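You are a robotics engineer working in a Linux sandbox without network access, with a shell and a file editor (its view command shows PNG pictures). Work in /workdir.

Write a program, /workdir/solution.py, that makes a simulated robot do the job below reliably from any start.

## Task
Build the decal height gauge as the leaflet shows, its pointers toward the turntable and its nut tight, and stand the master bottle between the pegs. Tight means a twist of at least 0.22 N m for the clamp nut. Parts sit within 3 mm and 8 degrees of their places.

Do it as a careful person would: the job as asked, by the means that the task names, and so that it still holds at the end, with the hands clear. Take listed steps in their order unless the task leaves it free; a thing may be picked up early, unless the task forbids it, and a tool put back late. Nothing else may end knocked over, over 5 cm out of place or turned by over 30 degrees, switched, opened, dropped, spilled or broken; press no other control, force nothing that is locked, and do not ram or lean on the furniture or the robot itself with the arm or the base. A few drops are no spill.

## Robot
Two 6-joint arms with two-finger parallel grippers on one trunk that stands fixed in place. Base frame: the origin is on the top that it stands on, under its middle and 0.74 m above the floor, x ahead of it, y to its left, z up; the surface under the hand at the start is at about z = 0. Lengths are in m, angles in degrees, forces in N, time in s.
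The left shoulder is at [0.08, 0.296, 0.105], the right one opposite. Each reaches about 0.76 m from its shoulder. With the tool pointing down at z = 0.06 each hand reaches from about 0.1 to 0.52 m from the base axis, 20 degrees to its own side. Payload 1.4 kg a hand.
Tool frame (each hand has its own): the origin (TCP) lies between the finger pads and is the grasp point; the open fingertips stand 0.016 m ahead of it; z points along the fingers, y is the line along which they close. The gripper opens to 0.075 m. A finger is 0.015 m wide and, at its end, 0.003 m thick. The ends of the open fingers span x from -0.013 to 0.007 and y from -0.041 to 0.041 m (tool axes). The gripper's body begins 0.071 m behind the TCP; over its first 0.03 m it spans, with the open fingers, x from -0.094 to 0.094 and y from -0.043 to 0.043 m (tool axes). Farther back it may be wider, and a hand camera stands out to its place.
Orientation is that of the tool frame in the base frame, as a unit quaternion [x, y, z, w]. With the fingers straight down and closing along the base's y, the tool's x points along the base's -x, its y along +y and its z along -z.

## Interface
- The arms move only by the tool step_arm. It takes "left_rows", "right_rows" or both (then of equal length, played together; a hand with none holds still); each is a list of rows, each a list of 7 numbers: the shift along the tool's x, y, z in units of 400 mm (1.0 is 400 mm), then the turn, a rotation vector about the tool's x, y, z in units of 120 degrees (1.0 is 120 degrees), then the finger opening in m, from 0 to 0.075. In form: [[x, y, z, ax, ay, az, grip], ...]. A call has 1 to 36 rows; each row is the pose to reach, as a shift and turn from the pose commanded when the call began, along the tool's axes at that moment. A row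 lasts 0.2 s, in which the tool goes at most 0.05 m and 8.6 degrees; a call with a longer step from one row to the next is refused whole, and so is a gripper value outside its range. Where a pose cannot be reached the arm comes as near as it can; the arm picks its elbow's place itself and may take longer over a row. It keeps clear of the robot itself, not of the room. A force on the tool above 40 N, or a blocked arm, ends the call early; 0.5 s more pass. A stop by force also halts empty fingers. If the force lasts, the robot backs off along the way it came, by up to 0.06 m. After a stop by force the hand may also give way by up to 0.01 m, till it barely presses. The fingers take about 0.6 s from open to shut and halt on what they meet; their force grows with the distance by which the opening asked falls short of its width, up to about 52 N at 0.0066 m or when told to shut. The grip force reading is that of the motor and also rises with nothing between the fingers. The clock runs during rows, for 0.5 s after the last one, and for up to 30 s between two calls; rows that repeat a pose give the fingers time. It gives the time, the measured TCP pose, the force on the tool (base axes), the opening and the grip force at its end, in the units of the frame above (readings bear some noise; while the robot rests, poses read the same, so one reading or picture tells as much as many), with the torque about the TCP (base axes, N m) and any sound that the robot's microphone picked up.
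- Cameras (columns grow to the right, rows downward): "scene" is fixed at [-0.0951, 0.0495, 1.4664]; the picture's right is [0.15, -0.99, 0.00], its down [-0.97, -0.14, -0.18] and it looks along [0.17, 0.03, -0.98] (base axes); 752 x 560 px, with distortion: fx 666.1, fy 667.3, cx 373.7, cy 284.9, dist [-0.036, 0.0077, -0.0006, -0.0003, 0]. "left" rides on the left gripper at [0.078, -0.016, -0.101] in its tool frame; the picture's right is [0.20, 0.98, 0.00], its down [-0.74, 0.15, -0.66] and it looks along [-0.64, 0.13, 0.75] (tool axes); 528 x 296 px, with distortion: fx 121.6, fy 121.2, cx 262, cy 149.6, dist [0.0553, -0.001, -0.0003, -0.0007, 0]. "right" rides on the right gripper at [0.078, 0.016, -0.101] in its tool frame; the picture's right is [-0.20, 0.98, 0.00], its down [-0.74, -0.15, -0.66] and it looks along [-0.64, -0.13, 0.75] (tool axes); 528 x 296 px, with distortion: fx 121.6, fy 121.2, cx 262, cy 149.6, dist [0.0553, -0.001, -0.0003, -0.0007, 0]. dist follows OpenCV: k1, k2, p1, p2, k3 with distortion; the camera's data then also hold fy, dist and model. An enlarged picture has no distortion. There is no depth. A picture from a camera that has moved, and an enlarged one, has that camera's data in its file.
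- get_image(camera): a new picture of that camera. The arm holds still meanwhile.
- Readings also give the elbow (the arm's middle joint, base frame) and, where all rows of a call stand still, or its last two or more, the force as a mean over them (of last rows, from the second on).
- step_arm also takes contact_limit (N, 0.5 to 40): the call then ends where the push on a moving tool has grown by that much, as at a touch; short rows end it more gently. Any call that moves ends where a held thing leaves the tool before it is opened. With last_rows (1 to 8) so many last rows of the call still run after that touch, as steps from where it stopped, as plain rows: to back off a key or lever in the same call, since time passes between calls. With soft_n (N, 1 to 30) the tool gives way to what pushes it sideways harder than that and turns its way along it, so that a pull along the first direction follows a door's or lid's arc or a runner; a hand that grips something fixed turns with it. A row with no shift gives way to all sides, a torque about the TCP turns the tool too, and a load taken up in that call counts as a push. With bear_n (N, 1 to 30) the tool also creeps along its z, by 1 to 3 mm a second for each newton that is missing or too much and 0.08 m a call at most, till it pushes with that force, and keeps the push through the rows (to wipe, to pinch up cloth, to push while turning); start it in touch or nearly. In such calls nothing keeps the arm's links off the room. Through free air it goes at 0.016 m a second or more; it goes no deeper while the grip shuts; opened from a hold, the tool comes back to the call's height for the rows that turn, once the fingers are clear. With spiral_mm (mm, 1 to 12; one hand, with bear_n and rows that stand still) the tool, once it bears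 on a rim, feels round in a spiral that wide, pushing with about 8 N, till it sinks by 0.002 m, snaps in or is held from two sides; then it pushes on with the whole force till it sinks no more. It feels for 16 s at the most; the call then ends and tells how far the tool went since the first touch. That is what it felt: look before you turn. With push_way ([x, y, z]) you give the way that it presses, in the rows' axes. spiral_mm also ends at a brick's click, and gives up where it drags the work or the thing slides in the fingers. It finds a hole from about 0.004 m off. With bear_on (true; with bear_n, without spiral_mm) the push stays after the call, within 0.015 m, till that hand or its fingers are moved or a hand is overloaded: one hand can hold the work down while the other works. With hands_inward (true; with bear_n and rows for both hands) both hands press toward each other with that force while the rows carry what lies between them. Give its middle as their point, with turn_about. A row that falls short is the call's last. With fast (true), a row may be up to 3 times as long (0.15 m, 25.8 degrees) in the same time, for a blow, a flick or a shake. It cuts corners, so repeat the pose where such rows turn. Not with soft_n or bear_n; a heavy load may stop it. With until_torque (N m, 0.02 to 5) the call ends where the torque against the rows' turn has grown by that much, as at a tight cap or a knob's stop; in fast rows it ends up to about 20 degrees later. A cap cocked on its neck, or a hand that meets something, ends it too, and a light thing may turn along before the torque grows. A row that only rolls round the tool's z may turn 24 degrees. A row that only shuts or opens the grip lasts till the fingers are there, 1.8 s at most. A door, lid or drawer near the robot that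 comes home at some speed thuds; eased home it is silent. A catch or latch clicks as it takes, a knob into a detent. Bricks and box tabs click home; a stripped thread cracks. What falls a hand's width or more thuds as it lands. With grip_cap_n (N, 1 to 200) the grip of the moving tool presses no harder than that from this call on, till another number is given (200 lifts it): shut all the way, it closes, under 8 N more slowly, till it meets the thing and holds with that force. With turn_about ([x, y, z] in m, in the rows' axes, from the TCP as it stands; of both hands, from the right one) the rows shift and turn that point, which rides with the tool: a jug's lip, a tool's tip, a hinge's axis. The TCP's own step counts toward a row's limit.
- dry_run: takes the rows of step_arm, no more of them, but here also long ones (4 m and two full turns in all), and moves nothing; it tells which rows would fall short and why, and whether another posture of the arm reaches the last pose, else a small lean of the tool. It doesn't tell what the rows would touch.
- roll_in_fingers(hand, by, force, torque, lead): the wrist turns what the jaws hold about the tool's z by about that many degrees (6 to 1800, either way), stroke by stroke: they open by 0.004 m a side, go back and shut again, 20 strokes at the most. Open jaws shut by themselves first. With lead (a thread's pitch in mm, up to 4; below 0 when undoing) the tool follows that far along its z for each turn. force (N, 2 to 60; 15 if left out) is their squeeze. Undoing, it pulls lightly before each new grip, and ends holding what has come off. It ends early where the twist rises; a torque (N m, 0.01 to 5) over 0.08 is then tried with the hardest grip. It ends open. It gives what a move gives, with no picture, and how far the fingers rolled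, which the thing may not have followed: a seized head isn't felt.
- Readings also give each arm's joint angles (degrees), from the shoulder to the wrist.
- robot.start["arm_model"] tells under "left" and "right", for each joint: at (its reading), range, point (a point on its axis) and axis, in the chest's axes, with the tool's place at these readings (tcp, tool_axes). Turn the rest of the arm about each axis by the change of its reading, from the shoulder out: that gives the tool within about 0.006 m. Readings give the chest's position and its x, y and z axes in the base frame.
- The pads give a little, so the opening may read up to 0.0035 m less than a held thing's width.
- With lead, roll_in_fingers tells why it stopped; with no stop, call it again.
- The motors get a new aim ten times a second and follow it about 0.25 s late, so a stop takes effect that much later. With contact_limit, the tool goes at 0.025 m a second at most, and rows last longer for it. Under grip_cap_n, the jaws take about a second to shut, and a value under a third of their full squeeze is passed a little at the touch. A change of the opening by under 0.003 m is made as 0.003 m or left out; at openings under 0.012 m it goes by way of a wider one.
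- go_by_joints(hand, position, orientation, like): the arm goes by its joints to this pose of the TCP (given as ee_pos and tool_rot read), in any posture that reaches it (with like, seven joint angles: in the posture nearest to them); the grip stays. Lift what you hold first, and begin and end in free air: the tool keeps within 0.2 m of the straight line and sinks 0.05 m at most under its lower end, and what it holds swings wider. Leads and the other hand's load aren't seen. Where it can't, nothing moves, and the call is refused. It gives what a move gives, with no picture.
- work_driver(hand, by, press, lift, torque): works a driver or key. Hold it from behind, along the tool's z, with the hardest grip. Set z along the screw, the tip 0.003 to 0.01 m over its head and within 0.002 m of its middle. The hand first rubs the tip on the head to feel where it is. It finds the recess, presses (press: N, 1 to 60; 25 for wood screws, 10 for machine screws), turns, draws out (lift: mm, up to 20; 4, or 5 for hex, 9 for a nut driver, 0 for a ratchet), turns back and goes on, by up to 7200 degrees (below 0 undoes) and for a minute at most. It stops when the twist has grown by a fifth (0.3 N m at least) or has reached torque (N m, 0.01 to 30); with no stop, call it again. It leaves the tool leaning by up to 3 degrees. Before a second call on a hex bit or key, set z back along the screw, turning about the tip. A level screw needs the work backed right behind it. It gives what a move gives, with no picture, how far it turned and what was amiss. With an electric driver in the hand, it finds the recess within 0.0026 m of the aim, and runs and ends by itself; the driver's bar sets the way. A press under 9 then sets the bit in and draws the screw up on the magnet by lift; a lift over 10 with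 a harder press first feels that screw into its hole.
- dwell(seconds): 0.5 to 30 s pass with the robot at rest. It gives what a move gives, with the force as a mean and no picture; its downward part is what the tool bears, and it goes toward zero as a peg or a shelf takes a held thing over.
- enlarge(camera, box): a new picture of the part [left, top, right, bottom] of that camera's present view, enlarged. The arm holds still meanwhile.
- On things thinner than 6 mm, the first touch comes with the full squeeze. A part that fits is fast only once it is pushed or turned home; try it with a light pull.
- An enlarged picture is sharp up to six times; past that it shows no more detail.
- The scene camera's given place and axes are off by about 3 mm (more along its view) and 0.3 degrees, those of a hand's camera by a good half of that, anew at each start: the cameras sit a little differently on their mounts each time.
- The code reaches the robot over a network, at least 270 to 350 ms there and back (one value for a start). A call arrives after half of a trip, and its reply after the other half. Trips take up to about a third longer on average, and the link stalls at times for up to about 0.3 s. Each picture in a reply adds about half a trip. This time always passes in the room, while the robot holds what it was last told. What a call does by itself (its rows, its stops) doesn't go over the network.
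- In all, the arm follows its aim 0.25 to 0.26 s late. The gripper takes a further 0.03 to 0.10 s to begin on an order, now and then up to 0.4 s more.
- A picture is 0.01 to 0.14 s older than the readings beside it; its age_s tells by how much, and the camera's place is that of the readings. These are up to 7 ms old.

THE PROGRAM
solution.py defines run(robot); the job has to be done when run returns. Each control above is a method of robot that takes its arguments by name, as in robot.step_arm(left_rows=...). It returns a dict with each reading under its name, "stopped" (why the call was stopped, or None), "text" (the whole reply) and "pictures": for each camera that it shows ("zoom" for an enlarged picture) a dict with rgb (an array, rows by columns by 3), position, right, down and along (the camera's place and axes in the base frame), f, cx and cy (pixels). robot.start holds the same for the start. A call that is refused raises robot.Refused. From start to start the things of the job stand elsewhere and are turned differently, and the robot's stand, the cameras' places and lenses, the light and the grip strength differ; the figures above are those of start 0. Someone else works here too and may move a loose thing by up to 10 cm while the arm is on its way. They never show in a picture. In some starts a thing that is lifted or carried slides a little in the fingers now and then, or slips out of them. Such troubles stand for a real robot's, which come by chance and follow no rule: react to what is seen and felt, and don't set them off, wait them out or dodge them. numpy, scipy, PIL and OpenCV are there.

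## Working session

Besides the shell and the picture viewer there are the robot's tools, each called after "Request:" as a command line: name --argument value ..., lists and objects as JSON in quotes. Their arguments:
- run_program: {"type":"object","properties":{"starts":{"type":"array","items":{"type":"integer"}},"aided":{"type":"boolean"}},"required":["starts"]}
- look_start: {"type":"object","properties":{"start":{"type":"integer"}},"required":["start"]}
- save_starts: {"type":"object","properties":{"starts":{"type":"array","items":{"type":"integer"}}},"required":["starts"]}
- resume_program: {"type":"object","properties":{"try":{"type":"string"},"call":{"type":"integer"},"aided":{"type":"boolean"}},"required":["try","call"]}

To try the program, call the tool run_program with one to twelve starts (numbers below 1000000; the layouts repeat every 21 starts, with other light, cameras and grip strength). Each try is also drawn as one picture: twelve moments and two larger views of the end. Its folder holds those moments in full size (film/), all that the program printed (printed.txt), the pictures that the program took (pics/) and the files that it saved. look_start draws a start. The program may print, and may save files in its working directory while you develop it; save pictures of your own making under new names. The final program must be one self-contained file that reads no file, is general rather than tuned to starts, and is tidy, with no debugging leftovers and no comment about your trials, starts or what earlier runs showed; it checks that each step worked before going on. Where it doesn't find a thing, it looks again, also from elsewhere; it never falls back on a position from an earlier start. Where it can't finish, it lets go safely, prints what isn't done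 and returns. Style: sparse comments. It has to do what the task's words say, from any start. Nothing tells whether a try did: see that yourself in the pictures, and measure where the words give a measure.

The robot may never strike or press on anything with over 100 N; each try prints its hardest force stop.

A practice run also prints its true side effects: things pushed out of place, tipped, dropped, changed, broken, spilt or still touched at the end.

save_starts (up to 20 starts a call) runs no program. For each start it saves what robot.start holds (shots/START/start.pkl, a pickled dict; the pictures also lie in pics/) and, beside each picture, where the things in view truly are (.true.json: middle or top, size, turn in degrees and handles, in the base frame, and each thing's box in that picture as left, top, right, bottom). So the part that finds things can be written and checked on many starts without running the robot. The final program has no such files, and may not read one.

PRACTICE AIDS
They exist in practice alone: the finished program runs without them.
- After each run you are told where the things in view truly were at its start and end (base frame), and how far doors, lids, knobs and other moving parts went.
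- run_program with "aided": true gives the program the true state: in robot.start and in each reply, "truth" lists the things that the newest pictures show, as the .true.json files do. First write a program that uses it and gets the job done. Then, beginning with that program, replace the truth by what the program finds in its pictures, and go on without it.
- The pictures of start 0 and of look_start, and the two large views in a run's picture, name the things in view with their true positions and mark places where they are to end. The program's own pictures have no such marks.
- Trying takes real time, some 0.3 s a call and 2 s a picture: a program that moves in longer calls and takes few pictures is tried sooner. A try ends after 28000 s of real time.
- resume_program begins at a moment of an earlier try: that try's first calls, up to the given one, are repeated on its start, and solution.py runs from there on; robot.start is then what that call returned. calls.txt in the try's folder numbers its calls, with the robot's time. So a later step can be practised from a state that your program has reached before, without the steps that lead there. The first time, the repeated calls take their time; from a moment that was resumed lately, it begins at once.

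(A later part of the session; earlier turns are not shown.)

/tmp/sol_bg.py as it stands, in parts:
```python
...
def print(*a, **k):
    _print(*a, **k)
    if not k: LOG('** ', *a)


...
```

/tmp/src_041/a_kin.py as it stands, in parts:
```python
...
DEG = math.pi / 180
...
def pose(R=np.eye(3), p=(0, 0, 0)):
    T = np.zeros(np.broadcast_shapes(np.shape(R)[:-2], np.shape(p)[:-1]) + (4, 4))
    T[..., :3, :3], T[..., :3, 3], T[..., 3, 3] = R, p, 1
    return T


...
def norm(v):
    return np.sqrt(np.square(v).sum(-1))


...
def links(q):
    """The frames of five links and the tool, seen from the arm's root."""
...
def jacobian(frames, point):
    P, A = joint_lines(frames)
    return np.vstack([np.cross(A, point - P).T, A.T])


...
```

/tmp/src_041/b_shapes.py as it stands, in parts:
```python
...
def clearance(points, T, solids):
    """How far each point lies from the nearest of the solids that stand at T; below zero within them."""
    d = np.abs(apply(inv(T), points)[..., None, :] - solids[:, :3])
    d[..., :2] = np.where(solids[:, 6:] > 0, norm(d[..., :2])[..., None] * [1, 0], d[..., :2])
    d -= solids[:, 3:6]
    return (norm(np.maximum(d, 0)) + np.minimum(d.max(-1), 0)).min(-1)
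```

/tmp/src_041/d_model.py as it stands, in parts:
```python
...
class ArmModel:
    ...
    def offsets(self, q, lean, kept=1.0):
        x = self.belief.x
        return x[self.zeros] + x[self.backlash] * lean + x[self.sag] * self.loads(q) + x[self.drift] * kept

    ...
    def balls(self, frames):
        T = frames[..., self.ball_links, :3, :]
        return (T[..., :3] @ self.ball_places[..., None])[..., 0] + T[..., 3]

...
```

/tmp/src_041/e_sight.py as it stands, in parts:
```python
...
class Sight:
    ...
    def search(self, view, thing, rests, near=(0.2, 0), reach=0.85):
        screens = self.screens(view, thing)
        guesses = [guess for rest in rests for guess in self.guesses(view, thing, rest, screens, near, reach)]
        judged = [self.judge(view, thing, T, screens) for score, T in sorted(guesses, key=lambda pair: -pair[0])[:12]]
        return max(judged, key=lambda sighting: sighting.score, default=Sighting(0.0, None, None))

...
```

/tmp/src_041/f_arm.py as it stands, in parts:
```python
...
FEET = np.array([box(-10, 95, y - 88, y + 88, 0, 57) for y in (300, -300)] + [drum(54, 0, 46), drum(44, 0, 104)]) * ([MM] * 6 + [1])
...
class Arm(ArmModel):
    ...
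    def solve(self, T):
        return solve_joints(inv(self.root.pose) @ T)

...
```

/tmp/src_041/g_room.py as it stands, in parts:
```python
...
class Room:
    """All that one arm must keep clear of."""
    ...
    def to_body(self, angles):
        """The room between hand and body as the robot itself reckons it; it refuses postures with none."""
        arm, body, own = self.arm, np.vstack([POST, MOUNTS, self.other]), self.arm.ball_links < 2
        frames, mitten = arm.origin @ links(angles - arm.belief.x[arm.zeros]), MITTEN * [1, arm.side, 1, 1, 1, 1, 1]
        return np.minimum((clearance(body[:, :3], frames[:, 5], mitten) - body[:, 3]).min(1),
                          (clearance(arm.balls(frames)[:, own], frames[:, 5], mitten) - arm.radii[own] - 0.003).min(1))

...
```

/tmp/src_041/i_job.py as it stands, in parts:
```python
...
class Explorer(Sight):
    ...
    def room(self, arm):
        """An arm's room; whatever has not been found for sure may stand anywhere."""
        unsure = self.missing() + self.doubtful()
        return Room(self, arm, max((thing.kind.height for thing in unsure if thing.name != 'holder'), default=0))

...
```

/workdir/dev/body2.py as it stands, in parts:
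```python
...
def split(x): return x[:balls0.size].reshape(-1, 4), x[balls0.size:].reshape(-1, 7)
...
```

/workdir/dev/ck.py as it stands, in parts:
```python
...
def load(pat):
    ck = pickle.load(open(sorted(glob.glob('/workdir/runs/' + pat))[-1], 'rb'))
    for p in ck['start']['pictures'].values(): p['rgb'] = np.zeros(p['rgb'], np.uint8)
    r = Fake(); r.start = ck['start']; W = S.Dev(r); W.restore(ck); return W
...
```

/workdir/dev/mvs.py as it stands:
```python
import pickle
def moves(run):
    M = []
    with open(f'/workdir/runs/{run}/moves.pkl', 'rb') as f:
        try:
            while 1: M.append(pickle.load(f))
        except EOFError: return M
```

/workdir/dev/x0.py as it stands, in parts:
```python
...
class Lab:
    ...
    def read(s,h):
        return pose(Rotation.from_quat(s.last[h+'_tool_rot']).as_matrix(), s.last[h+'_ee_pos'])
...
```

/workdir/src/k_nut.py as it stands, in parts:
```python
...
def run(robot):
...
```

```bash
cd /workdir; python - <<'E'
import glob,re,collections
G=collections.defaultdict(list); C=collections.defaultdict(list)
for f in sorted(glob.glob('runs/03[368]*/log.txt')+glob.glob('runs/04*/log.txt')+glob.glob('runs/028*/log.txt')):
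    L=open(f).read().split('\n')
    for i,l in enumerate(L):
        m=re.search(r'pick (.*) (left|right) grip (\d) tilt (\d+) slant (\d+) cost ([\d.]+) short \d+ ?(relay)?',l)
        if m:
            out='ok'; ns=0
            for j in range(i+1,len(L)):
                if '**' in L[j] and 'tightened' not in L[j]: out=L[j][16:50]; break
                if ' pick ' in L[j] or '==' in L[j]: break
                if 'held gap' in L[j]: G[m.group(1).rstrip(' 1234').split()[-1],m.group(3)].append(float(L[j].split('gap')[1].split()[0]))
                if 'sink to' in L[j] and 'False' in L[j]: ns+=1
            if m.group(1)=='column': C[m.group(3),int(m.group(4))//20*20,m.group(7)].append(f[5:-8].replace('_start','_')+':'+out+f'/{ns}' if out!='ok' or ns else 'ok')
for k in sorted(G): v=sorted(G[k]); print(k,len(v),v[:3],v[len(v)//2],v[-5:])
for k in sorted(C,key=str): print(k,C[k].count('ok'),[c for c in C[k] if c!='ok'])
E
```

```text
('bearing', '0') 64 [41.5, 41.6, 41.6] 42.5 [42.9, 42.9, 43.0, 43.0, 43.0]
('bottle', '0') 67 [33.4, 33.4, 33.4] 33.7 [33.9, 33.9, 33.9, 34.0, 34.1]
('bush', '0') 67 [18.2, 18.4, 18.4] 18.7 [19.0, 19.0, 19.0, 19.0, 19.0]
('column', '0') 36 [11.5, 11.5, 11.5] 11.7 [11.8, 11.8, 11.8, 11.8, 11.8]
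('column', '1') 15 [11.5, 11.6, 11.6] 11.7 [11.8, 11.8, 11.8, 11.8, 11.8]
('column', '2') 9 [11.6, 11.7, 11.7] 11.8 [11.8, 11.8, 11.8, 11.8, 11.8]
('column', '3') 3 [6.7, 6.9, 7.0] 6.9 [6.7, 6.9, 7.0]
('column', '5') 2 [6.8, 7.0] 7.0 [6.8, 7.0]
('cross', '0') 64 [47.0, 47.4, 47.4] 49.0 [51.7, 51.9, 53.2, 53.6, 53.6]
('cross', '1') 1 [21.3] 21.3 [21.3]
('nut', '0') 54 [33.8, 33.8, 33.9] 34.3 [34.8, 34.8, 34.8, 34.8, 34.9]
('peg', '0') 231 [12.2, 12.2, 12.2] 12.5 [12.6, 12.7, 16.3, 16.4, 16.4]
('pointer', '0') 138 [28.5, 28.5, 28.6] 28.8 [29.0, 29.0, 29.0, 29.0, 29.0]
('pointer', '1') 46 [28.6, 28.6, 28.6] 28.9 [29.0, 29.0, 29.1, 29.1, 29.1]
('pointer', '3') 110 [28.8, 28.8, 28.8] 28.9 [29.1, 29.1, 29.1, 29.2, 29.2]
('spacer', '0') 220 [24.1, 24.1, 24.1] 24.6 [25.0, 25.1, 25.1, 25.1, 25.1]
('washer', '0') 57 [28.0, 28.0, 28.1] 28.5 [28.8, 28.8, 28.9, 28.9, 28.9]
('0', 0, None) 0 ['033_1040:the column does not go home/3']
('0', 20, None) 22 ['042_2023:the column did not come up/0']
('0', 40, 'relay') 2 []
('0', 40, None) 8 ['033_1010:the column does not go home/3']
('0', 60, None) 1 ['036_1019:no free way for the left arm/0', '036_1019:no free way for the left arm/0']
('0', 80, None) 0 ['036_1019:no free way for the left arm/0']
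('1', 0, None) 1 []
('1', 20, None) 4 ['028_108:ok/1', '038_1049:the column did not come up/0']
('1', 40, 'relay') 1 []
('1', 40, None) 7 ['042_2022:the column does not go home/3']
('2', 0, 'relay') 1 []
('2', 0, None) 2 []
('2', 40, None) 3 []
('2', 60, None) 3 []
('3', 60, None) 2 ['033_1040:the left arm was stopped on its wa/0', '042_2027:no free way for the left arm/0']
('5', 80, None) 0 ['036_1019:ok/1', '042_2027:the column does not go home/3']
```

```bash
cd /workdir/dev; cat ck.py; cat why.py
```

```text
import sys, os, glob, pickle, importlib.util
import numpy as np
spec = importlib.util.spec_from_file_location('sol', '/workdir/solution.py'); S = importlib.util.module_from_spec(spec); spec.loader.exec_module(S)
globals().update({k: v for k, v in vars(S).items() if not k.startswith('__') and k != 'print'})
class Fake:
    class Refused(Exception): pass
def load(pat):
    ck = pickle.load(open(sorted(glob.glob('/workdir/runs/' + pat))[-1], 'rb'))
    for p in ck['start']['pictures'].values(): p['rgb'] = np.zeros(p['rgb'], np.uint8)
    r = Fake(); r.start = ck['start']; W = S.Dev(r); W.restore(ck); return W
def nearest(W, arm, n=6):
    b = arm.balls(arm.frames); out = []
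    for t in W.known():
        if t is arm.load: continue
        g = clearance(b, t.pose, t.kind.solids) - arm.radii
        for i in np.argsort(g)[:3]: out.append((round(g[i] * 1000, 1), t.name, int(arm.ball_links[i]), (arm.ball_places[i] * 1000).round().tolist(), arm.radii[i]))
    return sorted(out)[:n]
from ck import *
import time, inspect, re
src = inspect.getsource(Room.gaps)
import textwrap
src = textwrap.dedent(src).replace('def gaps', 'def gapsv').replace('return np.min([', 'return np.stack([').replace('], 0)\n', '], 1)\n')
exec(src, vars(S)); Room.gapsv = S.gapsv
def report(W, thing, station, without=(), n=6):
    kind = thing.kind; rest = station.at(0); tools = grasps(kind, rest)
    for arm in W.arms:
        room = Room(W, arm, alone=True, without=without); rows = []
        for (hold, tilt), base in tools.items():
            for tool in copies(kind, rest, base) @ base:
                T = rest @ tool
                if abs(T[2, 1]) > 0.1 or T[2, 2] > 0.1: continue
                q = arm.solve(shift(z=np.linspace(0, station.depth + 0.02, 3)) @ T); lw = arm.leeway(q).min()
                if lw < -10 * DEG: continue
                g = room.gapsv(q, hold.width + 0.01).min(0) * 1000
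                rows.append((min(g.min(), lw / DEG - 2), tilt / DEG, (q[0] / DEG).round(), round(lw / DEG, 1), g.round(), room.to_body(q).min() * 1000))
        rows.sort(key=lambda r: -r[0]); print(arm.hand, len(rows))
        for r in rows[:n]: print('   ', f'{r[0]:.1f} tilt {r[1]:.0f}', *r[2:5], f'body {r[5]:.0f}')
if __name__ == '__main__':
    W = load('036_start1058/ck_*peg_1*'); print(W.seats['peg 1'].at(0)[:3, 3] * 1000, W.things['bottle'].pose[:3, 3] * 1000, [a.root.pose[:3, 3] * 1000 for a in W.arms])
    report(W, W.things['peg 1'], W.seats['peg 1'], (W.things['peg 1'],))
    print('no bottle'); report(W, W.things['peg 1'], W.seats['peg 1'], (W.things['peg 1'], W.things['bottle']))
    W = load('036_start1028/ck_*peg_4*'); t = W.things['peg 4']; print(t.pose, [(o.name, (o.middle * 1000).round()) for o in W.known() if norm((o.middle - t.middle)[:2]) < 0.2])
    report(W, t, W.source_of(t))
    print('no column'); report(W, t, W.source_of(t), (W.things['column'],))
    c = W.things['column']; print(Planner(W, t, W.source_of(t), [c]).plan(W.seats['peg 4']).cost, Planner(W, c, W.source_of(c)).move_aside().cost)
    report(W, c, W.source_of(c))
```

```bash
cd /workdir/dev; cat > t2.py <<'E'
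from why import *
from mvs import moves
def show(run,ck,ns):
    W=load(run+'/'+ck); M={m['n']:m for m in moves(run)}
    for n in ns:
        m=M[n]; arm=[a for a in W.arms if a.hand==m['hand']][0]; room=Room(W,arm,alone=True)
        for tag,q in (('got',m['q']),('aim',m['aims'][-1])):
            ang=(q+arm.offsets(q,0))[None]; g=room.gapsv(ang,0.04)[0]*1000
            F=arm.root.pose@links(ang)[0]; b=arm.balls(F); L=arm.ball_links; H=np.flatnonzero(L>2); O=np.flatnonzero(L<2)
            D=norm(b[H,None]-b[O])-arm.radii[H,None]-arm.radii[O]; i,j=np.unravel_index(D.argmin(),D.shape)
            c=clearance(b[H],np.eye(4),FEET[:2])-arm.radii[H]; k=c.argmin()
            print(run[-4:],n,tag,g.round(),f'body {room.to_body(ang)[0]*1000:.0f}','| own',round(D.min()*1000),L[H[i]],(arm.ball_places[H[i]]*1000).round(),'vs',L[O[j]],(arm.ball_places[O[j]]*1000).round(),'at',((b[H[i]]-F[0,:3,3])*1000).round(),'| feet',round(c.min()*1000),(arm.ball_places[H[k]]*1000).round(),(b[H[k]]*1000).round())
show('041_start2011','ck_*orange_spacer*',[406,407,410])
show('042_start2025','ck_*washer*',[479,482,492,495,504,508])
E
OMP_NUM_THREADS=1 PYTHONPATH=.:$PYTHONPATH python t2.py
```

```text
2011 406 got [ 60.  60.  14.  60. 120. 121. 371. 134.  17.  69. 552.  30.] body 20 | own 12 5 [  87.   19. -112.] vs 0 [ 20.   0. -12.] at [-63.  49.  32.] | feet 60 [  87.   19. -112.] [   7. -252.  134.]
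2011 406 aim [ 60.  60.  15.  61. 119. 120. 371. 134.  18.  69. 551.  31.] body 21 | own 13 5 [  87.   19. -112.] vs 0 [ 20.   0. -12.] at [-63.  50.  33.] | feet 61 [  87.   19. -112.] [   7. -251.  135.]
2011 407 got [ 60.  60.   2.  26. 110. 111. 362. 127.  10.  73. 586.  32.] body 15 | own 5 5 [  87.   19. -112.] vs 0 [ 20.   0. -12.] at [-66.  54.  -2.] | feet 26 [  87.   19. -112.] [   4. -246.  100.]
2011 407 aim [ 60.  60.   7.  26. 113. 112. 363. 129.   6.  72. 586.  31.] body 10 | own 1 5 [  87.   19. -112.] vs 0 [ 20.   0. -12.] at [-63.  50.  -2.] | feet 26 [  87.   19. -112.] [   7. -250.  100.]
2011 410 got [ 60.  60.   3.  22. 110. 110. 361. 127.   9.  73. 591.  32.] body 14 | own 4 5 [  87.   19. -112.] vs 0 [ 20.   0. -12.] at [-65.  54.  -7.] | feet 22 [  87.   19. -112.] [   4. -247.   95.]
2011 410 aim [ 60.  60.   7.  22. 112. 111. 361. 128.   6.  73. 590.  31.] body 10 | own 1 5 [  87.   19. -112.] vs 0 [ 20.   0. -12.] at [-63.  50.  -6.] | feet 22 [  87.   19. -112.] [   6. -250.   96.]
2025 479 got [ 60.  60.   1.  22.  52.  62. 293.  65.  24.  72. 581.  61.] body 22 | own 19 5 [ -1. -34. -71.] vs 0 [ 20.   0. -12.] at [ -11. -108.  -13.] | feet 22 [ -1. -34. -71.] [ 59. 195.  89.]
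2025 479 aim [ 60.  60.   3.  19.  54.  65. 294.  68.  19.  72. 582.  58.] body 17 | own 14 5 [ -1. -34. -71.] vs 0 [ 20.   0. -12.] at [ -10. -103.  -14.] | feet 19 [ -1. -34. -71.] [ 60. 200.  87.]
2025 482 got [ 60.  60.   0.  22.  51.  61. 292.  64.  25.  72. 581.  62.] body 23 | own 20 5 [ -1. -34. -71.] vs 0 [ 20.   0. -12.] at [ -11. -109.  -13.] | feet 22 [ -1. -34. -71.] [ 59. 194.  88.]
2025 482 aim [ 59.  60.   3.  15.  53.  65. 294.  68.  19.  72. 586.  58.] body 17 | own 14 5 [ -1. -34. -71.] vs 0 [ 20.   0. -12.] at [ -11. -102.  -18.] | feet 15 [ -1. -34. -71.] [ 59. 201.  84.]
2025 492 got [ 60.  60.  -1.  20.  59.  37. 310.  75.  30.  69. 564.  75.] body 24 | own 25 5 [ -1.  34. -71.] vs 0 [ 20.   0. -12.] at [ -43. -106.  -14.] | feet 20 [ -1.  34. -71.] [ 27. 197.  87.]
2025 492 aim [ 60.  60.   4.  17.  63.  39. 311.  80.  24.  69. 565.  72.] body 17 | own 19 5 [ -1.  34. -71.] vs 0 [ 20.   0. -12.] at [ -40. -101.  -15.] | feet 17 [ -1.  34. -71.] [ 30. 202.  87.]
2025 495 got [ 60.  60.  -4.  18.  57.  37. 310.  73.  31.  70. 567.  75.] body 24 | own 26 5 [ -1.  34. -71.] vs 0 [ 20.   0. -12.] at [ -44. -107.  -18.] | feet 18 [ -1.  34. -71.] [ 26. 196.  84.]
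2025 495 aim [ 58.  60.   3.  14.  62.  39. 310.  79.  24.  69. 568.  73.] body 18 | own 19 5 [ -1.  34. -71.] vs 0 [ 20.   0. -12.] at [ -40. -101.  -19.] | feet 14 [ -1.  34. -71.] [ 30. 202.  83.]
2025 504 got [ 60.  60.  14.  35.  67.  25. 299.  83.  36.  65. 536.  87.] body 21 | own 32 5 [-18.  34. -71.] vs 0 [ 20.   0. -12.] at [ -38. -113.    9.] | feet 35 [ -1.  34. -71.] [ 18. 193. 103.]
2025 504 aim [ 60.  60.  14.  35.  67.  25. 300.  83.  36.  65. 536.  87.] body 22 | own 32 5 [-18.  34. -71.] vs 0 [ 20.   0. -12.] at [ -38. -114.    9.] | feet 35 [ -1.  34. -71.] [ 18. 193. 103.]
2025 508 got [ 58.  60.   1.  19.  64.  24. 296.  81.  36.  68. 552.  88.] body 25 | own 32 5 [-18.  34. -71.] vs 0 [ 20.   0. -12.] at [ -39. -115.  -11.] | feet 19 [ -1.  34. -71.] [ 17. 192.  83.]
2025 508 aim [ 59.  60.   0.  19.  63.  24. 296.  81.  37.  68. 552.  88.] body 26 | own 32 5 [-18.  34. -71.] vs 0 [ 20.   0. -12.] at [ -39. -116.  -11.] | feet 19 [ -1.  34. -71.] [ 17. 191.  83.]
```

```bash
cd /workdir/runs/042_start2025; python - <<'E'
import cv2,numpy as np
ims=[cv2.resize(cv2.imread(f'ov/{n:04d}.jpg'),None,fx=1.3,fy=1.3,interpolation=cv2.INTER_CUBIC) for n in (477,480,490,493,502,506)]
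im=np.vstack([np.hstack(ims[i:i+2]) for i in (0,2,4)])
cv2.imwrite('/tmp/m.png',np.clip(255*(im/255.)**0.6,0,255).astype(np.uint8))
E
ls film
```

```text
00_0s.png
01_55s.png
02_112s.png
03_176s.png
04_250s.png
05_357s.png
06_558s.png
07_776s.png
08_963s.png
09_1126s.png
10_1393s.png
11_1571s.png
```

View /tmp/m.png

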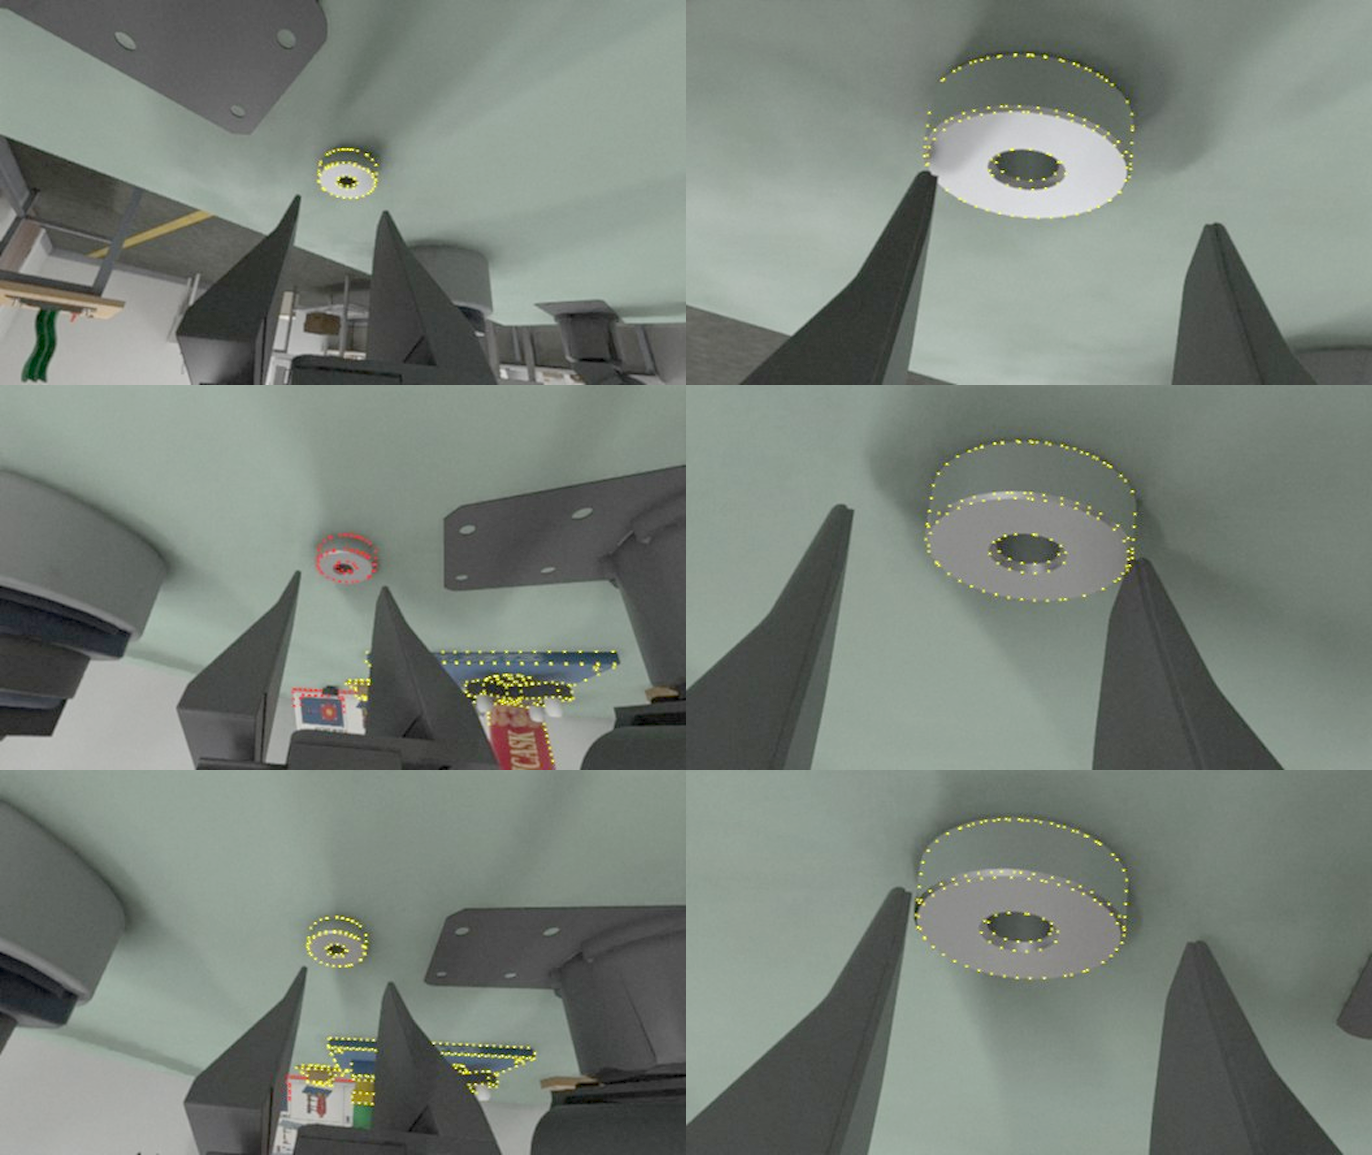

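```bash
cd /workdir/dev; cat > t3.py <<'E'
from why import *
from mvs import moves
np.set_printoptions(precision=2,suppress=True,linewidth=200)
def show(run,ck,ns):
    W=load(run+'/'+ck); M={m['n']:m for m in moves(run)}
    for n in ns:
        m=M[n]; arm=[a for a in W.arms if a.hand==m['hand']][0]
        T=arm.origin@links(m['q'])[5]; F=np.array(m['F']); Mo=np.array(m['M'])
        d=m['q']-m['aims'][-1]-arm.droop; tau=d*arm.STIFFNESS
        J=jacobian(arm.origin@links(m['q']),T[:3,3]); w=np.linalg.solve(J.T,tau); f,mo=w[:3],w[3:]
        p=np.cross(f,mo)/(f@f)
        print(n,'d',d/DEG,'F',f,'M',mo,'line point (tool)',p@T[:3,:3]*1000,'dir (tool)',f@T[:3,:3]/norm(f), 'gap')
show('041_start2011','ck_*orange_spacer*',[407,410,411,412])
show('042_start2025','ck_*washer*',[479,481,482,483,492,494,495,496,497,504,505,507,508])
E
OMP_NUM_THREADS=1 PYTHONPATH=.:$PYTHONPATH python t3.py
```

```text
407 d [ 0.59 -0.18 -0.12 -0.74  0.22  1.49] F [-9.38  0.63  0.  ] M [ 0.09 -1.44 -0.58] line point (tool) [ -40.98  -31.28 -155.87] dir (tool) [ 0.62  0.72 -0.31] gap
410 d [ 0.21  0.07  0.   -0.7   0.3   1.16] F [-3.96  1.71 -0.5 ] M [-0.18 -0.55 -0.35] line point (tool) [   2.74  -10.38 -154.64] dir (tool) [ 0.44  0.89 -0.05] gap
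411 d [-0.08 -0.34  0.   -0.75  0.2   1.08] F [-0.06 -2.22 -0.5 ] M [ 0.69  0.01 -0.03] line point (tool) [-122.93  -35.72 -274.17] dir (tool) [ 0.67 -0.72 -0.2 ] gap
412 d [ 0.26 -0.12  0.03 -0.8   0.27  1.05] F [-4.35  0.28 -0.66] M [ 0.18 -0.66 -0.29] line point (tool) [ -17.51  -23.07 -160.53] dir (tool) [ 0.69  0.7  -0.18] gap
479 d [-0.21 -0.27 -0.54 -1.27 -0.43 -0.23] F [-2.96 -0.24  1.57] M [-0.1  -0.45  0.21] line point (tool) [  -1.15    3.57 -134.88] dir (tool) [-0.93 -0.36 -0.  ] gap
481 d [-0.05 -0.36 -1.22 -0.63 -0.5  -0.15] F [-0.37 -0.42  5.07] M [ 0.29 -0.16 -0.02] line point (tool) [ 42.35 -31.1  -37.87] dir (tool) [-0.62  0.11 -0.78] gap
482 d [ 0.07 -0.07 -1.34 -0.62 -0.68 -0.04] F [ 2.07 -2.71  5.12] M [ 0.84  0.25 -0.32] line point (tool) [   5.71 -112.01 -101.3 ] dir (tool) [-0.37  0.61 -0.7 ] gap
483 d [ 0.03 -0.51 -1.12 -0.77 -0.65 -0.1 ] F [0.03 0.88 4.77] M [-0.05 -0.05  0.05] line point (tool) [ 4.33 16.22 -3.47] dir (tool) [-0.45 -0.07 -0.89] gap
492 d [-0.02 -0.2  -0.54 -1.25 -0.05 -0.46] F [-0.5  -0.51  1.46] M [0.   0.03 0.04] line point (tool) [23.55 -2.74 -6.27] dir (tool) [-0.28 -0.52 -0.81] gap
494 d [-0.05 -0.18 -0.82 -1.26 -0.04 -0.15] F [-1.04 -1.27  2.49] M [ 0.23 -0.08  0.06] line point (tool) [ -3.65  64.41 -55.31] dir (tool) [-0.26 -0.64 -0.73] gap
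495 d [-0.2  -0.37 -0.62 -1.48 -0.08 -0.22] F [-1.1   0.77  1.89] M [-0.29 -0.03 -0.06] line point (tool) [ -64.9  -104.71   -4.83] dir (tool) [ 0.14 -0.04 -0.99] gap
496 d [ 0.12 -0.14 -0.63 -1.58 -0.16 -0.15] F [ 0.69 -1.97  1.37] M [ 0.25  0.23 -0.03] line point (tool) [   7.55   18.74 -124.15] dir (tool) [-0.76 -0.63 -0.14] gap
497 d [-0.12 -0.17 -0.63 -1.59 -0.12 -0.26] F [-1.32 -0.77  1.46] M [ 0.04 -0.1   0.03] line point (tool) [-31.05  25.95 -27.82] dir (tool) [ 0.06 -0.7  -0.71] gap
504 d [ 0.11  0.04 -0.22  0.18 -0.07  0.11] F [ 0.35 -1.12  0.92] M [0.3  0.06 0.05] line point (tool) [  -5.36   87.88 -182.3 ] dir (tool) [-0.61 -0.72 -0.33] gap
505 d [-0.03  0.06 -0.16  0.22 -0.    0.03] F [-0.85 -0.48  0.64] M [ 0.18 -0.16  0.07] line point (tool) [ -95.32  126.08 -151.03] dir (tool) [ 0.32 -0.62 -0.72] gap
507 d [-0.13  0.31 -0.16  0.28 -0.02  0.25] F [-2.39 -1.56  0.07] M [ 0.47 -0.5   0.16] line point (tool) [ -70.68   24.84 -230.73] dir (tool) [ 0.63 -0.73 -0.27] gap
508 d [ 0.05 -0.03 -0.15  0.15 -0.1   0.37] F [ 0.61 -0.53  0.75] M [ 0.15  0.12 -0.05] line point (tool) [  13.67   89.84 -157.11] dir (tool) [-0.87 -0.39 -0.3 ] gap
```

```bash
cd /workdir; python - <<'E'
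import glob,re,collections
import numpy as np
n=0
for f in sorted(glob.glob('runs/03[68]*/log.txt')+glob.glob('runs/04*/log.txt')):
    L=open(f).read().split('\n')
    for i,l in enumerate(L):
        m=re.search(r'pick (.*) (left|right) grip (\d) tilt (\d+)',l)
        if m:
            held=False; S=[]; res=''
            for j in range(i+1,len(L)):
                if ' pick ' in L[j] or '==' in L[j]: break
                if 'held gap' in L[j]: held=True
                elif held and 'sink to' in L[j]: res=L[j].split(' F ')[0][-5:]; break
                elif held and 'see '+m.group(2) in L[j]:
                    mm=re.search(m.group(1)+r' (\d\.\d\d)/(\d\.\d)( e=\[(.*?)\](\S*))?',L[j])
                    S.append((float(mm.group(1)),float(mm.group(2)),mm.group(4),mm.group(5)) if mm else (0,0,None,None))
            if S and res:
                n+=1
                if S[-1][0]<0.55 or (S[0][2] and abs(float(S[0][2].split()[2]))>3.5): print(f[5:-8],L[i].split()[0],m.groups(),res,S[0],S[-1])
print(n)
E
```

```text
036_start1013 118 ('cross', 'left', '0', '10')  True (0.62, 0.8, '0.3 0.1 1. ', 'y0.2t1') (0.52, 0.8, ' 0.4 -0.2  0.5', 'y-0.0t1')
036_start1022 127 ('cross', 'left', '0', '10')  True (0.54, 0.8, '-2.7  0.1  0.4', 'y-0.1t1') (0.48, 0.8, '-2.3  0.5  0.2', 'y-0.1t1')
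036_start1047 210 ('cross', 'left', '0', '10')  True (0.54, 0.8, '-3.4  2.5  1.6', 'y-0.1t1') (0.46, 0.8, '-3.9  3.1  2.1', 'y-0.1t2')
036_start1058 154 ('cross', 'left', '0', '12')  True (0.69, 0.8, '-5.  -1.3 11.4', 'y1.4t14') (0.53, 0.8, '-4.9 -3.   0. ', 'y0.1t0')
036_start1058 918 ('peg 1', 'left', '0', '10')  True (0.64, 0.7, '-2.  -1.9 -0.3', 't0') (0.54, 0.7, '-2.7 -1.3 -0.3', 't1')
036_start123 131 ('cross', 'left', '0', '10')  True (0.46, 0.8, '-5.1 -0.3 -0. ', 'y-0.5t0') (0.53, 0.8, '-5.1 -0.8  0.1', 'y-0.3t0')
038_start1013 118 ('cross', 'left', '0', '10')  True (0.62, 0.8, '0.5 0.5 0.7', 'y-0.2t1') (0.54, 0.8, '0.2 0.1 0.3', 'y-0.1t1')
038_start1028 379 ('peg 4', 'left', '0', '25')  True (0.44, 0.9, '-14.    2.5   9.8', 't92') (0.66, 0.8, '-14.6   2.8   9.6', 't91')
038_start1049 623 ('peg 4', 'left', '0', '25')  True (0.61, 0.9, ' -8.6 -11.4  10.5', 't91') (0.66, 0.9, ' -8.8 -11.5  10.1', 't90')
038_start1058 126 ('cross', 'left', '0', '12') False (0.24, 0.8, '-3.4 -5.1 19.5', 'y0.4t19') (0.2, 0.8, '-4.  -5.  18.1', 'y-0.2t18')
038_start123 169 ('cross', 'left', '0', '10')  True (0.25, 0.8, '-5.1  0.3  0.6', 'y-0.7t2') (0.5, 0.8, '-4.4 -1.5  2.3', 'y-0.3t2')
038_start2000 119 ('cross', 'left', '0', '10')  True (0.61, 0.8, '0.4 1.4 3.6', 'y-0.2t3') (0.57, 0.8, '0.9 0.4 2. ', 'y0.1t1')
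038_start2001 190 ('cross', 'left', '0', '47')  True (0.77, 0.9, ' 1.9  0.5 12.7', 'y0.7t15') (0.6, 0.9, '0.7 1.4 0.4', 'y0.1t1')
038_start2004 199 ('cross', 'left', '0', '10')  True (0.53, 0.8, '-2.3  1.9  2.2', 'y-0.1t1') (0.52, 0.8, '-1.7  1.9  0.6', 'y-0.0t0')
038_start2005 197 ('peg 1', 'left', '0', '61')  True (0.39, 1.0, '-3.3 -3.8  3.2', 't29') (0.26, 1.0, '-3.3 -3.8  2.9', 't27')
040_start1058 127 ('cross', 'left', '0', '12')  True (0.61, 0.8, '-4.2 -0.2 15.3', 'y2.2t18') (0.55, 0.8, '-3.7 -1.6  0.6', 'y0.5t1')
041_start2008 112 ('cross', 'left', '0', '10')  True (0.63, 0.8, '-1.9  1.5  1. ', 'y-0.2t1') (0.52, 0.8, '-1.9  2.3  0.6', 'y0.6t1')
041_start2010 131 ('cross', 'left', '0', '10') False (0.47, 0.8, '-5.2  0.7  1.2', 'y-0.2t1') (0.47, 0.8, '-4.2  0.2  0.7', 'y0.0t1')
041_start2014 117 ('cross', 'left', '0', '35')  True (0.73, 0.9, '5.6 1.5 1. ', 'y0.3t1') (0.53, 0.9, '5.  2.2 1.5', 'y0.1t2')
041_start2015 277 ('peg 4', 'left', '0', '25')  True (0.71, 0.9, '9.5 4.3 9.8', 't91') (0.63, 0.9, ' 9.7  4.5 10.5', 't90')
042_start2022 171 ('cross', 'left', '0', '47')  True (0.81, 0.9, '-1.1 -1.   4.4', 'y0.4t5') (0.6, 0.9, '-1.6 -0.4  1.2', 'y0.2t2')
042_start2022 304 ('column', 'right', '1', '47') False (0.67, 0.8, '-8.6 -7.3 12.9', 'y0.3t2') (0.79, 0.7, '-3.6 -2.1  6.6', 'y-1.9t2')
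042_start2026 223 ('peg 2', 'left', '0', '61') False (0.36, 1.0, '-6.1  1.7  2.6', 't29') (0.28, 1.0, '-6.1  1.5  2.5', 't29')
042_start2026 319 ('peg 2', 'left', '0', '32')  True (0.39, 1.0, '-8.3 13.5  8.2', 't91;') (0.33, 1.0, '-8.5 13.3  8.1', 't91;')
042_start2027 216 ('cross', 'right', '0', '10')  True (0.59, 0.8, '4.4 1.  1.5', 'y-0.1t1;') (0.46, 0.8, '3.9 2.  2.1', 'y-0.1t2')
042_start2027 486 ('green spacer', 'right', '0', '47')  True (0.31, 0.8, '3.2 3.3 3.7', 't0') (0.91, 0.8, '4.3 2.9 2.5', 't1')
042_start2028 114 ('cross', 'right', '0', '10')  True (0.53, 0.8, '-2.6 -3.2  3.7', 'y-0.2t3') (0.5, 0.8, '-2.9 -2.6  2.2', 'y-0.1t2')
818
```

```bash
cd /workdir; sed -n '/^def fit/,/^def /p' src/c_vision.py | head -80; grep -n "def evidence" -A8 src/c_vision.py
```

```text
def fit(view, shape, T, C, screens):
    """Fits a shape whose pose is known up to a small motion of covariance C; None where too little of it shows."""
    outline = Outline(view, shape, T, screens)
    if len(outline.P) < FEW:
        return None
    uv, normal, F = outline.project(T)
    doubt = math.sqrt((F @ C * F).sum(2).mean())
    motion = rough_fit(outline, T, C) if doubt > 1.5 else np.zeros(6)
    slack = max(1.2, 0.35 * MM * view.f / norm(apply(T, shape.middle)))
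    for k, reach in enumerate((7, 5, 3.4, 2.6, 2.2, 2.2) if doubt > 1.5 else (3.4, 2.6, 2.2)):
        if doubt > 1.5 and k in (0, 3):
            outline = Outline(view, shape, T @ twist(motion), screens)
            if len(outline.P) < FEW:
                return None
        uv, normal, F = outline.project(T @ twist(motion))
        J = (normal[:, None] @ F)[:, 0]
        offset, clear = view.edge_offsets(uv, normal, max(reach, 1.3 * slack))
        weight = clear * outline.weight * min(1.0, 80 / len(J)) / (0.35 * reach) ** 2
        start = motion
        for scale in (0.5, 0.35, 0.25):
            miss = offset - J @ (motion - start)
            w = weight / (1 + (miss / (scale * reach)) ** 2) ** 2
            H, pull = J.T @ (J * w[:, None]), J.T @ (w * (offset + J @ start))
            motion = C @ np.linalg.solve(np.eye(6) + H @ C, pull)
    score = np.average(clear * (np.abs(miss) < slack), weights=outline.weight)
    return Fit(motion, H, pull, float(score), outline.share, len(J))


def evidence(found, C):
283:def evidence(found, C):
284-    """The logarithm of how likely a fit is where the motion has covariance C."""
285-    M = np.eye(6) + found.information @ C
286-    return (found.pull @ C @ np.linalg.solve(M, found.pull) - np.linalg.slogdet(M)[1]) / 2
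287-
288-
289-class Patches:
290-    """Bits of several outlines, to find the one motion in the camera's frame that lays them all on the picture's edges."""
291-    REACH, CELL = 70, 60
```

```bash
cd /workdir; sed -n '150,256p' src/c_vision.py; sed -n '/pick cross/,/== peg 1/p' runs/038_start1058/log.txt | cut -c1-200 | head -40
```

```text
        k = np.arange(len(uv)), best
        bend = np.minimum(before[k] - 2 * mid[k] + after[k], -1e-9)
        return t[1:-1][best] + step * np.clip(0.5 * (before[k] - after[k]) / bend, -1, 1), clear[k]

    def shift_scores(self, uv, normal, weight, reach):
        """The mean edge strength under the points for every shift of them by up to so many pixels."""
        bins = np.round(np.arctan2(normal[:, 1], normal[:, 0]) / (math.pi / 12)).astype(int) % 12
        return shifted_mean([self.edge_maps()[k] for k in bins], uv, weight, reach)


def stitch(views):
    """Joins views of one camera from one place."""
    f = max(view.f for view in views)
    corners = np.array([[-view.centre, view.size - 1 - view.centre] / np.array(view.f / f) for view in views])
    low = corners[:, 0].min(0)
    rgb = np.zeros((*(corners[:, 1].max(0) - low).astype(int)[::-1], 3), np.uint8)
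    for view, (corner, _) in zip(views, corners):
        cv2.warpAffine(view.rgb, np.c_[np.eye(2) * f / view.f, corner - low], rgb.shape[1::-1], rgb, cv2.INTER_LINEAR,
                       cv2.BORDER_TRANSPARENT)
    return View(views[0].camera, rgb, f, -low)


def shifted_mean(maps, uv, weight, reach):
    total = np.zeros((2 * reach + 1, 2 * reach + 1), np.float32)
    for image, (u, v), w in zip(maps, np.round(uv).astype(int).tolist(), weight.tolist()):
        u0, v0 = max(u - reach, 0), max(v - reach, 0)
        patch = image[v0:max(v + reach + 1, 0), u0:max(u + reach + 1, 0)]
        du, dv = u0 - u + reach, v0 - v + reach
        total[dv:dv + patch.shape[0], du:du + patch.shape[1]] += w * patch
    return total / weight.sum()


def facing(shape, T):
    """The points of a shape's skin that face the camera."""
    X = apply(T, shape.skin)
    X = X[(shape.skin_normals @ T[:3, :3].T * X).sum(1) < -0.25 * norm(X)]
    return X[~hidden(X, shape, T)]


class Outline:
    """Points along those edges of a shape that a view should show."""

    def __init__(self, view, shape, T, screens=None):
        self.view = view
        eye = inv(T)[:3, 3]
        f0, f1 = ((eye - shape.a) * shape.n0).sum(1) > 0, ((eye - shape.a) * shape.n1).sum(1) > 0
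        A, B = apply(T, shape.a), apply(T, shape.b)
        rim = f0 != f1
        keep = np.flatnonzero((rim | (f0 & (shape.bend > 0.5))) & (np.maximum(A[:, 2], B[:, 2]) > 0.01))
        ends = np.cumsum(np.minimum(norm(view.pixels(A[keep]) - view.pixels(B[keep])), 1500))
        s = np.arange(1.25, ends[-1] if len(keep) else 0, 2.5)
        i = np.searchsorted(ends, s)
        e = keep[i]
        way = shape.b[e] - shape.a[e]
        P = shape.b[e] - way * ((ends[i] - s) / np.diff(ends, prepend=0)[i])[:, None]
        X = apply(T, P)
        ok = np.flatnonzero(view.shows(X))
        framed = len(ok) / max(len(X), 1)
        ok = ok[::len(ok) // 500 + 1]
        ok = ok[~hidden(X[ok], shape, T)]
        count = len(ok)
        if screens:
            ok = ok[~screens.hide(X[ok])]
        self.share = framed * len(ok) / max(count, 1)
        self.P, self.way = P[ok], way[ok] / norm(way[ok])[:, None]
        self.weight = np.where(rim[e], 1.0, np.where(shape.bend[e] > 1.2, 0.6, 0.3))[ok]

    def project(self, T):
        """The points' pixels, their normals, and how the pixels move with a small motion of the shape."""
        X = apply(T, self.P)
        uv = self.view.pixels(X)
        G = (T[:2, :3] - (X[:, :2] / X[:, 2:])[..., None] * T[2, :3]) * (self.view.f / X[:, 2, None, None])
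        t = (G @ self.way[..., None])[..., 0]
        normal = np.stack([t[:, 1], -t[:, 0]], 1) / (norm(t)[:, None] + 1e-12)
        return uv, normal, np.concatenate([G, np.cross(self.P[:, None], G)], 2)


Fit = namedtuple('Fit', 'motion information pull score share count')
FEW = 16


def rough_fit(outline, T, C):
    """The small motion that lays the outline best on the picture's edges, by trying shifts of it."""
    view = outline.view
    uv, normal, F = outline.project(T)
    mean = F.mean(0)
    warp = (normal[:, None] @ (F - mean))[:, 0]
    values, vectors = np.linalg.eig(C @ warp.T @ warp / len(warp))
    size, way = math.sqrt(max(values.real.max(), 0)), vectors[:, values.real.argmax()].real
    way = way * size / (math.sqrt(np.square(warp @ way).mean()) + 1e-12)
    rest = C - np.outer(way, way)
    shifts = mean @ rest @ mean.T + np.eye(2)
    reach = int(min(3 * math.sqrt(shifts.diagonal().max()) + 1, 90))
    grid = np.stack(np.meshgrid(*[np.arange(-reach, reach + 1)] * 2), -1)
    unlikely = (grid @ np.linalg.inv(shifts) * grid).sum(-1)
    tries, few = [], slice(None, None, len(uv) // 150 + 1)
    count = min(int(size / 1.2), 6)
    for amount in np.arange(-count, count + 1) * 2.5 / (count + 0.5):
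        uv, normal, F = outline.project(T @ twist(way * amount))
        scores = view.shift_scores(uv[few], normal[few], outline.weight[few], reach) - 0.008 * (unlikely + amount ** 2)
        tries.append((scores.max(), amount, tuple(grid.reshape(-1, 2)[scores.argmax()])))
    score, amount, best = max(tries)
    return way * amount + rest @ mean.T @ np.linalg.solve(shifts - 0.9 * np.eye(2), best)


def fit(view, shape, T, C, screens):
    """Fits a shape whose pose is known up to a small motion of covariance C; None where too little of it shows."""
 126  227.5  pick cross left grip 0 tilt 12 slant 0 cost 5.3 short 0 
 128  241.6   travel left [ 85.   31.1  -5.9  63.8 -11.3 -76.5] 0.1s
 129  241.6     see left z2.0 cross 0.57/0.9 e=[-5.1  0.7 -0.1]y0.2t0 fing [0.8, 0.72] 0.1s
 130  241.6     see left z3.3 cross 0.52/0.9 e=[-5.1  0.7 -0.1]y0.2t0 fing [0.91, 0.75] 0.0s
 131  247.6    glide err [-0.1 -0.7  0.1] 0.2 pay 0.0 droop [ 0.   0.2  0.1 -0.1 -0.1 -0.1] F [-0.4, 0.0, 0.8]
 132  247.6     see left z3.3 cross 0.59/0.8 e=[-5.1  0.6 -0.1]y0.2t0 fing [0.9, 0.7] 0.0s
 133  251.8    glide err [-0.  -0.4  2.2] 0.1 pay 0.0 droop [ 0.   0.2  0.1 -0.1 -0.1 -0.1] F [-0.3, -1.5, -0.2]
 134  255.9    glide err [ 0.1 -0.6  1.9] 0.2 pay 0.0 droop [ 0.1  0.1  0.1 -0.1 -0.1 -0.1] F [-0.4, -2.4, -0.2]
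 135  260.0    glide err [ 0.4 -0.3  1.8] 0.2 pay 0.0 droop [ 0.1  0.1  0.1  0.  -0.2 -0.1] F [-0.2, 1.7, 0.6]
 136  262.0   held gap 53.6 off [-2.2  0.   3.2] [-0.  -0.5 -0. ]
 137  266.8    glide err [-0.5  0.3 -2.2] 0.4 pay 0.3 droop [ 0.   0.2  0.  -0.  -0.1 -0.1] F [-0.1, 0.8, 0.0]
 139  279.2   travel left [-39.4 -21.   45.9  70.6   8.   49.5] 0.4s
 140  279.2     see left z1.8 plate 0.83/0.6; cross 0.24/0.8 e=[-3.4 -5.1 19.5]y0.4t19  0.2s
 141  284.6    glide err [-0.9  1.7  5.5] 0.2 pay 0.1 droop [ 0.   0.2  0.  -0.  -0.1 -0.1] F [0.0, -0.3, 3.9]
 142  284.6     see left z3.2 plate 0.74/0.3; cross 0.18/0.8 e=[-4.1 -5.2 18.4]y-0.2t19  0.1s
 143  289.4    glide err [-0.9  1.5  5.3] 0.5 pay -0.1 droop [ 0.   0.2  0.  -0.  -0.1 -0.1] F [-1.4, -0.5, 4.5]
 144  289.4     see left z3.2 plate 0.75/0.3; cross 0.20/0.8 e=[-3.6 -5.5 18.3]y-0.3t19  0.1s
 145  294.1    glide err [-0.6  1.3  5.2] 0.3 pay -0.3 droop [ 0.   0.2  0.  -0.  -0.1 -0.1] F [-0.8, -0.4, 5.2]
 146  294.1     see left z3.2 plate 0.75/0.3; cross 0.16/0.8 e=[-3.4 -5.6 18.1]y-0.1t19  0.1s
 147  298.8    glide err [-0.9  0.9  5.2] 0.3 pay -0.5 droop [ 0.   0.2  0.  -0.  -0.1 -0.1] F [-0.4, -0.2, 5.3]
 148  298.8     see left z3.2 plate 0.71/0.3; cross 0.18/0.8 e=[-4.3 -5.9 18.2]y-0.2t18  0.1s
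 149  303.6    glide err [-0.5  0.9  5.1] 0.2 pay -0.6 droop [ 0.   0.2  0.  -0.  -0.1 -0.1] F [-0.1, -0.6, 5.5]
 150  303.6     see left z3.2 plate 0.76/0.3; cross 0.20/0.8 e=[-4.  -5.  18.1]y-0.2t18  0.1s
 151  308.3    glide err [-0.1  1.2  5.1] 0.1 pay -0.8 droop [ 0.   0.2  0.  -0.  -0.1 -0.1] F [-0.1, -1.6, 3.7]
 156  330.6   sink to 5.0: from [ 0.9 -0.8 20.1] [-0.1 -0.1 -0.1] got [ 0.3 -2.1 15.8] [-0.7  0.2  0.1] False F [-1.7, -1.9, 12.3]
 158  334.1     see left z1.7 plate 0.83/0.6; cross 0.68/0.8 e=[-3.1 -0.3  5.7]y0.5t7  0.2s
 159  339.2    glide err [-0.6  0.1 -2. ] 0.4 pay -0.8 droop [ 0.1  0.2  0.1 -0.1 -0.2  0. ] F [-1.3, 0.5, -0.9]
 160  339.2     see left z3.1 plate 0.80/0.3; cross 0.56/0.8 e=[-3.5 -1.1  0.4]y0.1t1  0.1s
 161  343.4   sink to 5.0: from [ 0.6  0.7 12.5] [0.3 0.2 0.1] got [0.8 0.4 3.8] [ 0.3  0.  -0.1] True F [-1.0, 0.1, -1.4]
 162  346.9   sink to -1.0: from [0.8 0.4 3.8] [ 0.3  0.  -0.1] got [ 0.4  0.4 -0.5] [0.2 0.  0. ] True F [-0.4, 0.5, 0.5]
 164  348.3     see left z2.5 plate 0.79/0.4; cross 0.61/0.9 e=[-3.8 -1.1 -0.8]y-0.2t0 fing [0.77, 0.64] 0.2s
 166  351.5     see left z3.0 plate 0.81/0.4; cross 0.58/0.9 e=[-3.9 -1.1 -0.8]y-0.2t0 fing [0.78, 0.71] 0.1s
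 166  351.5 == peg 1
```

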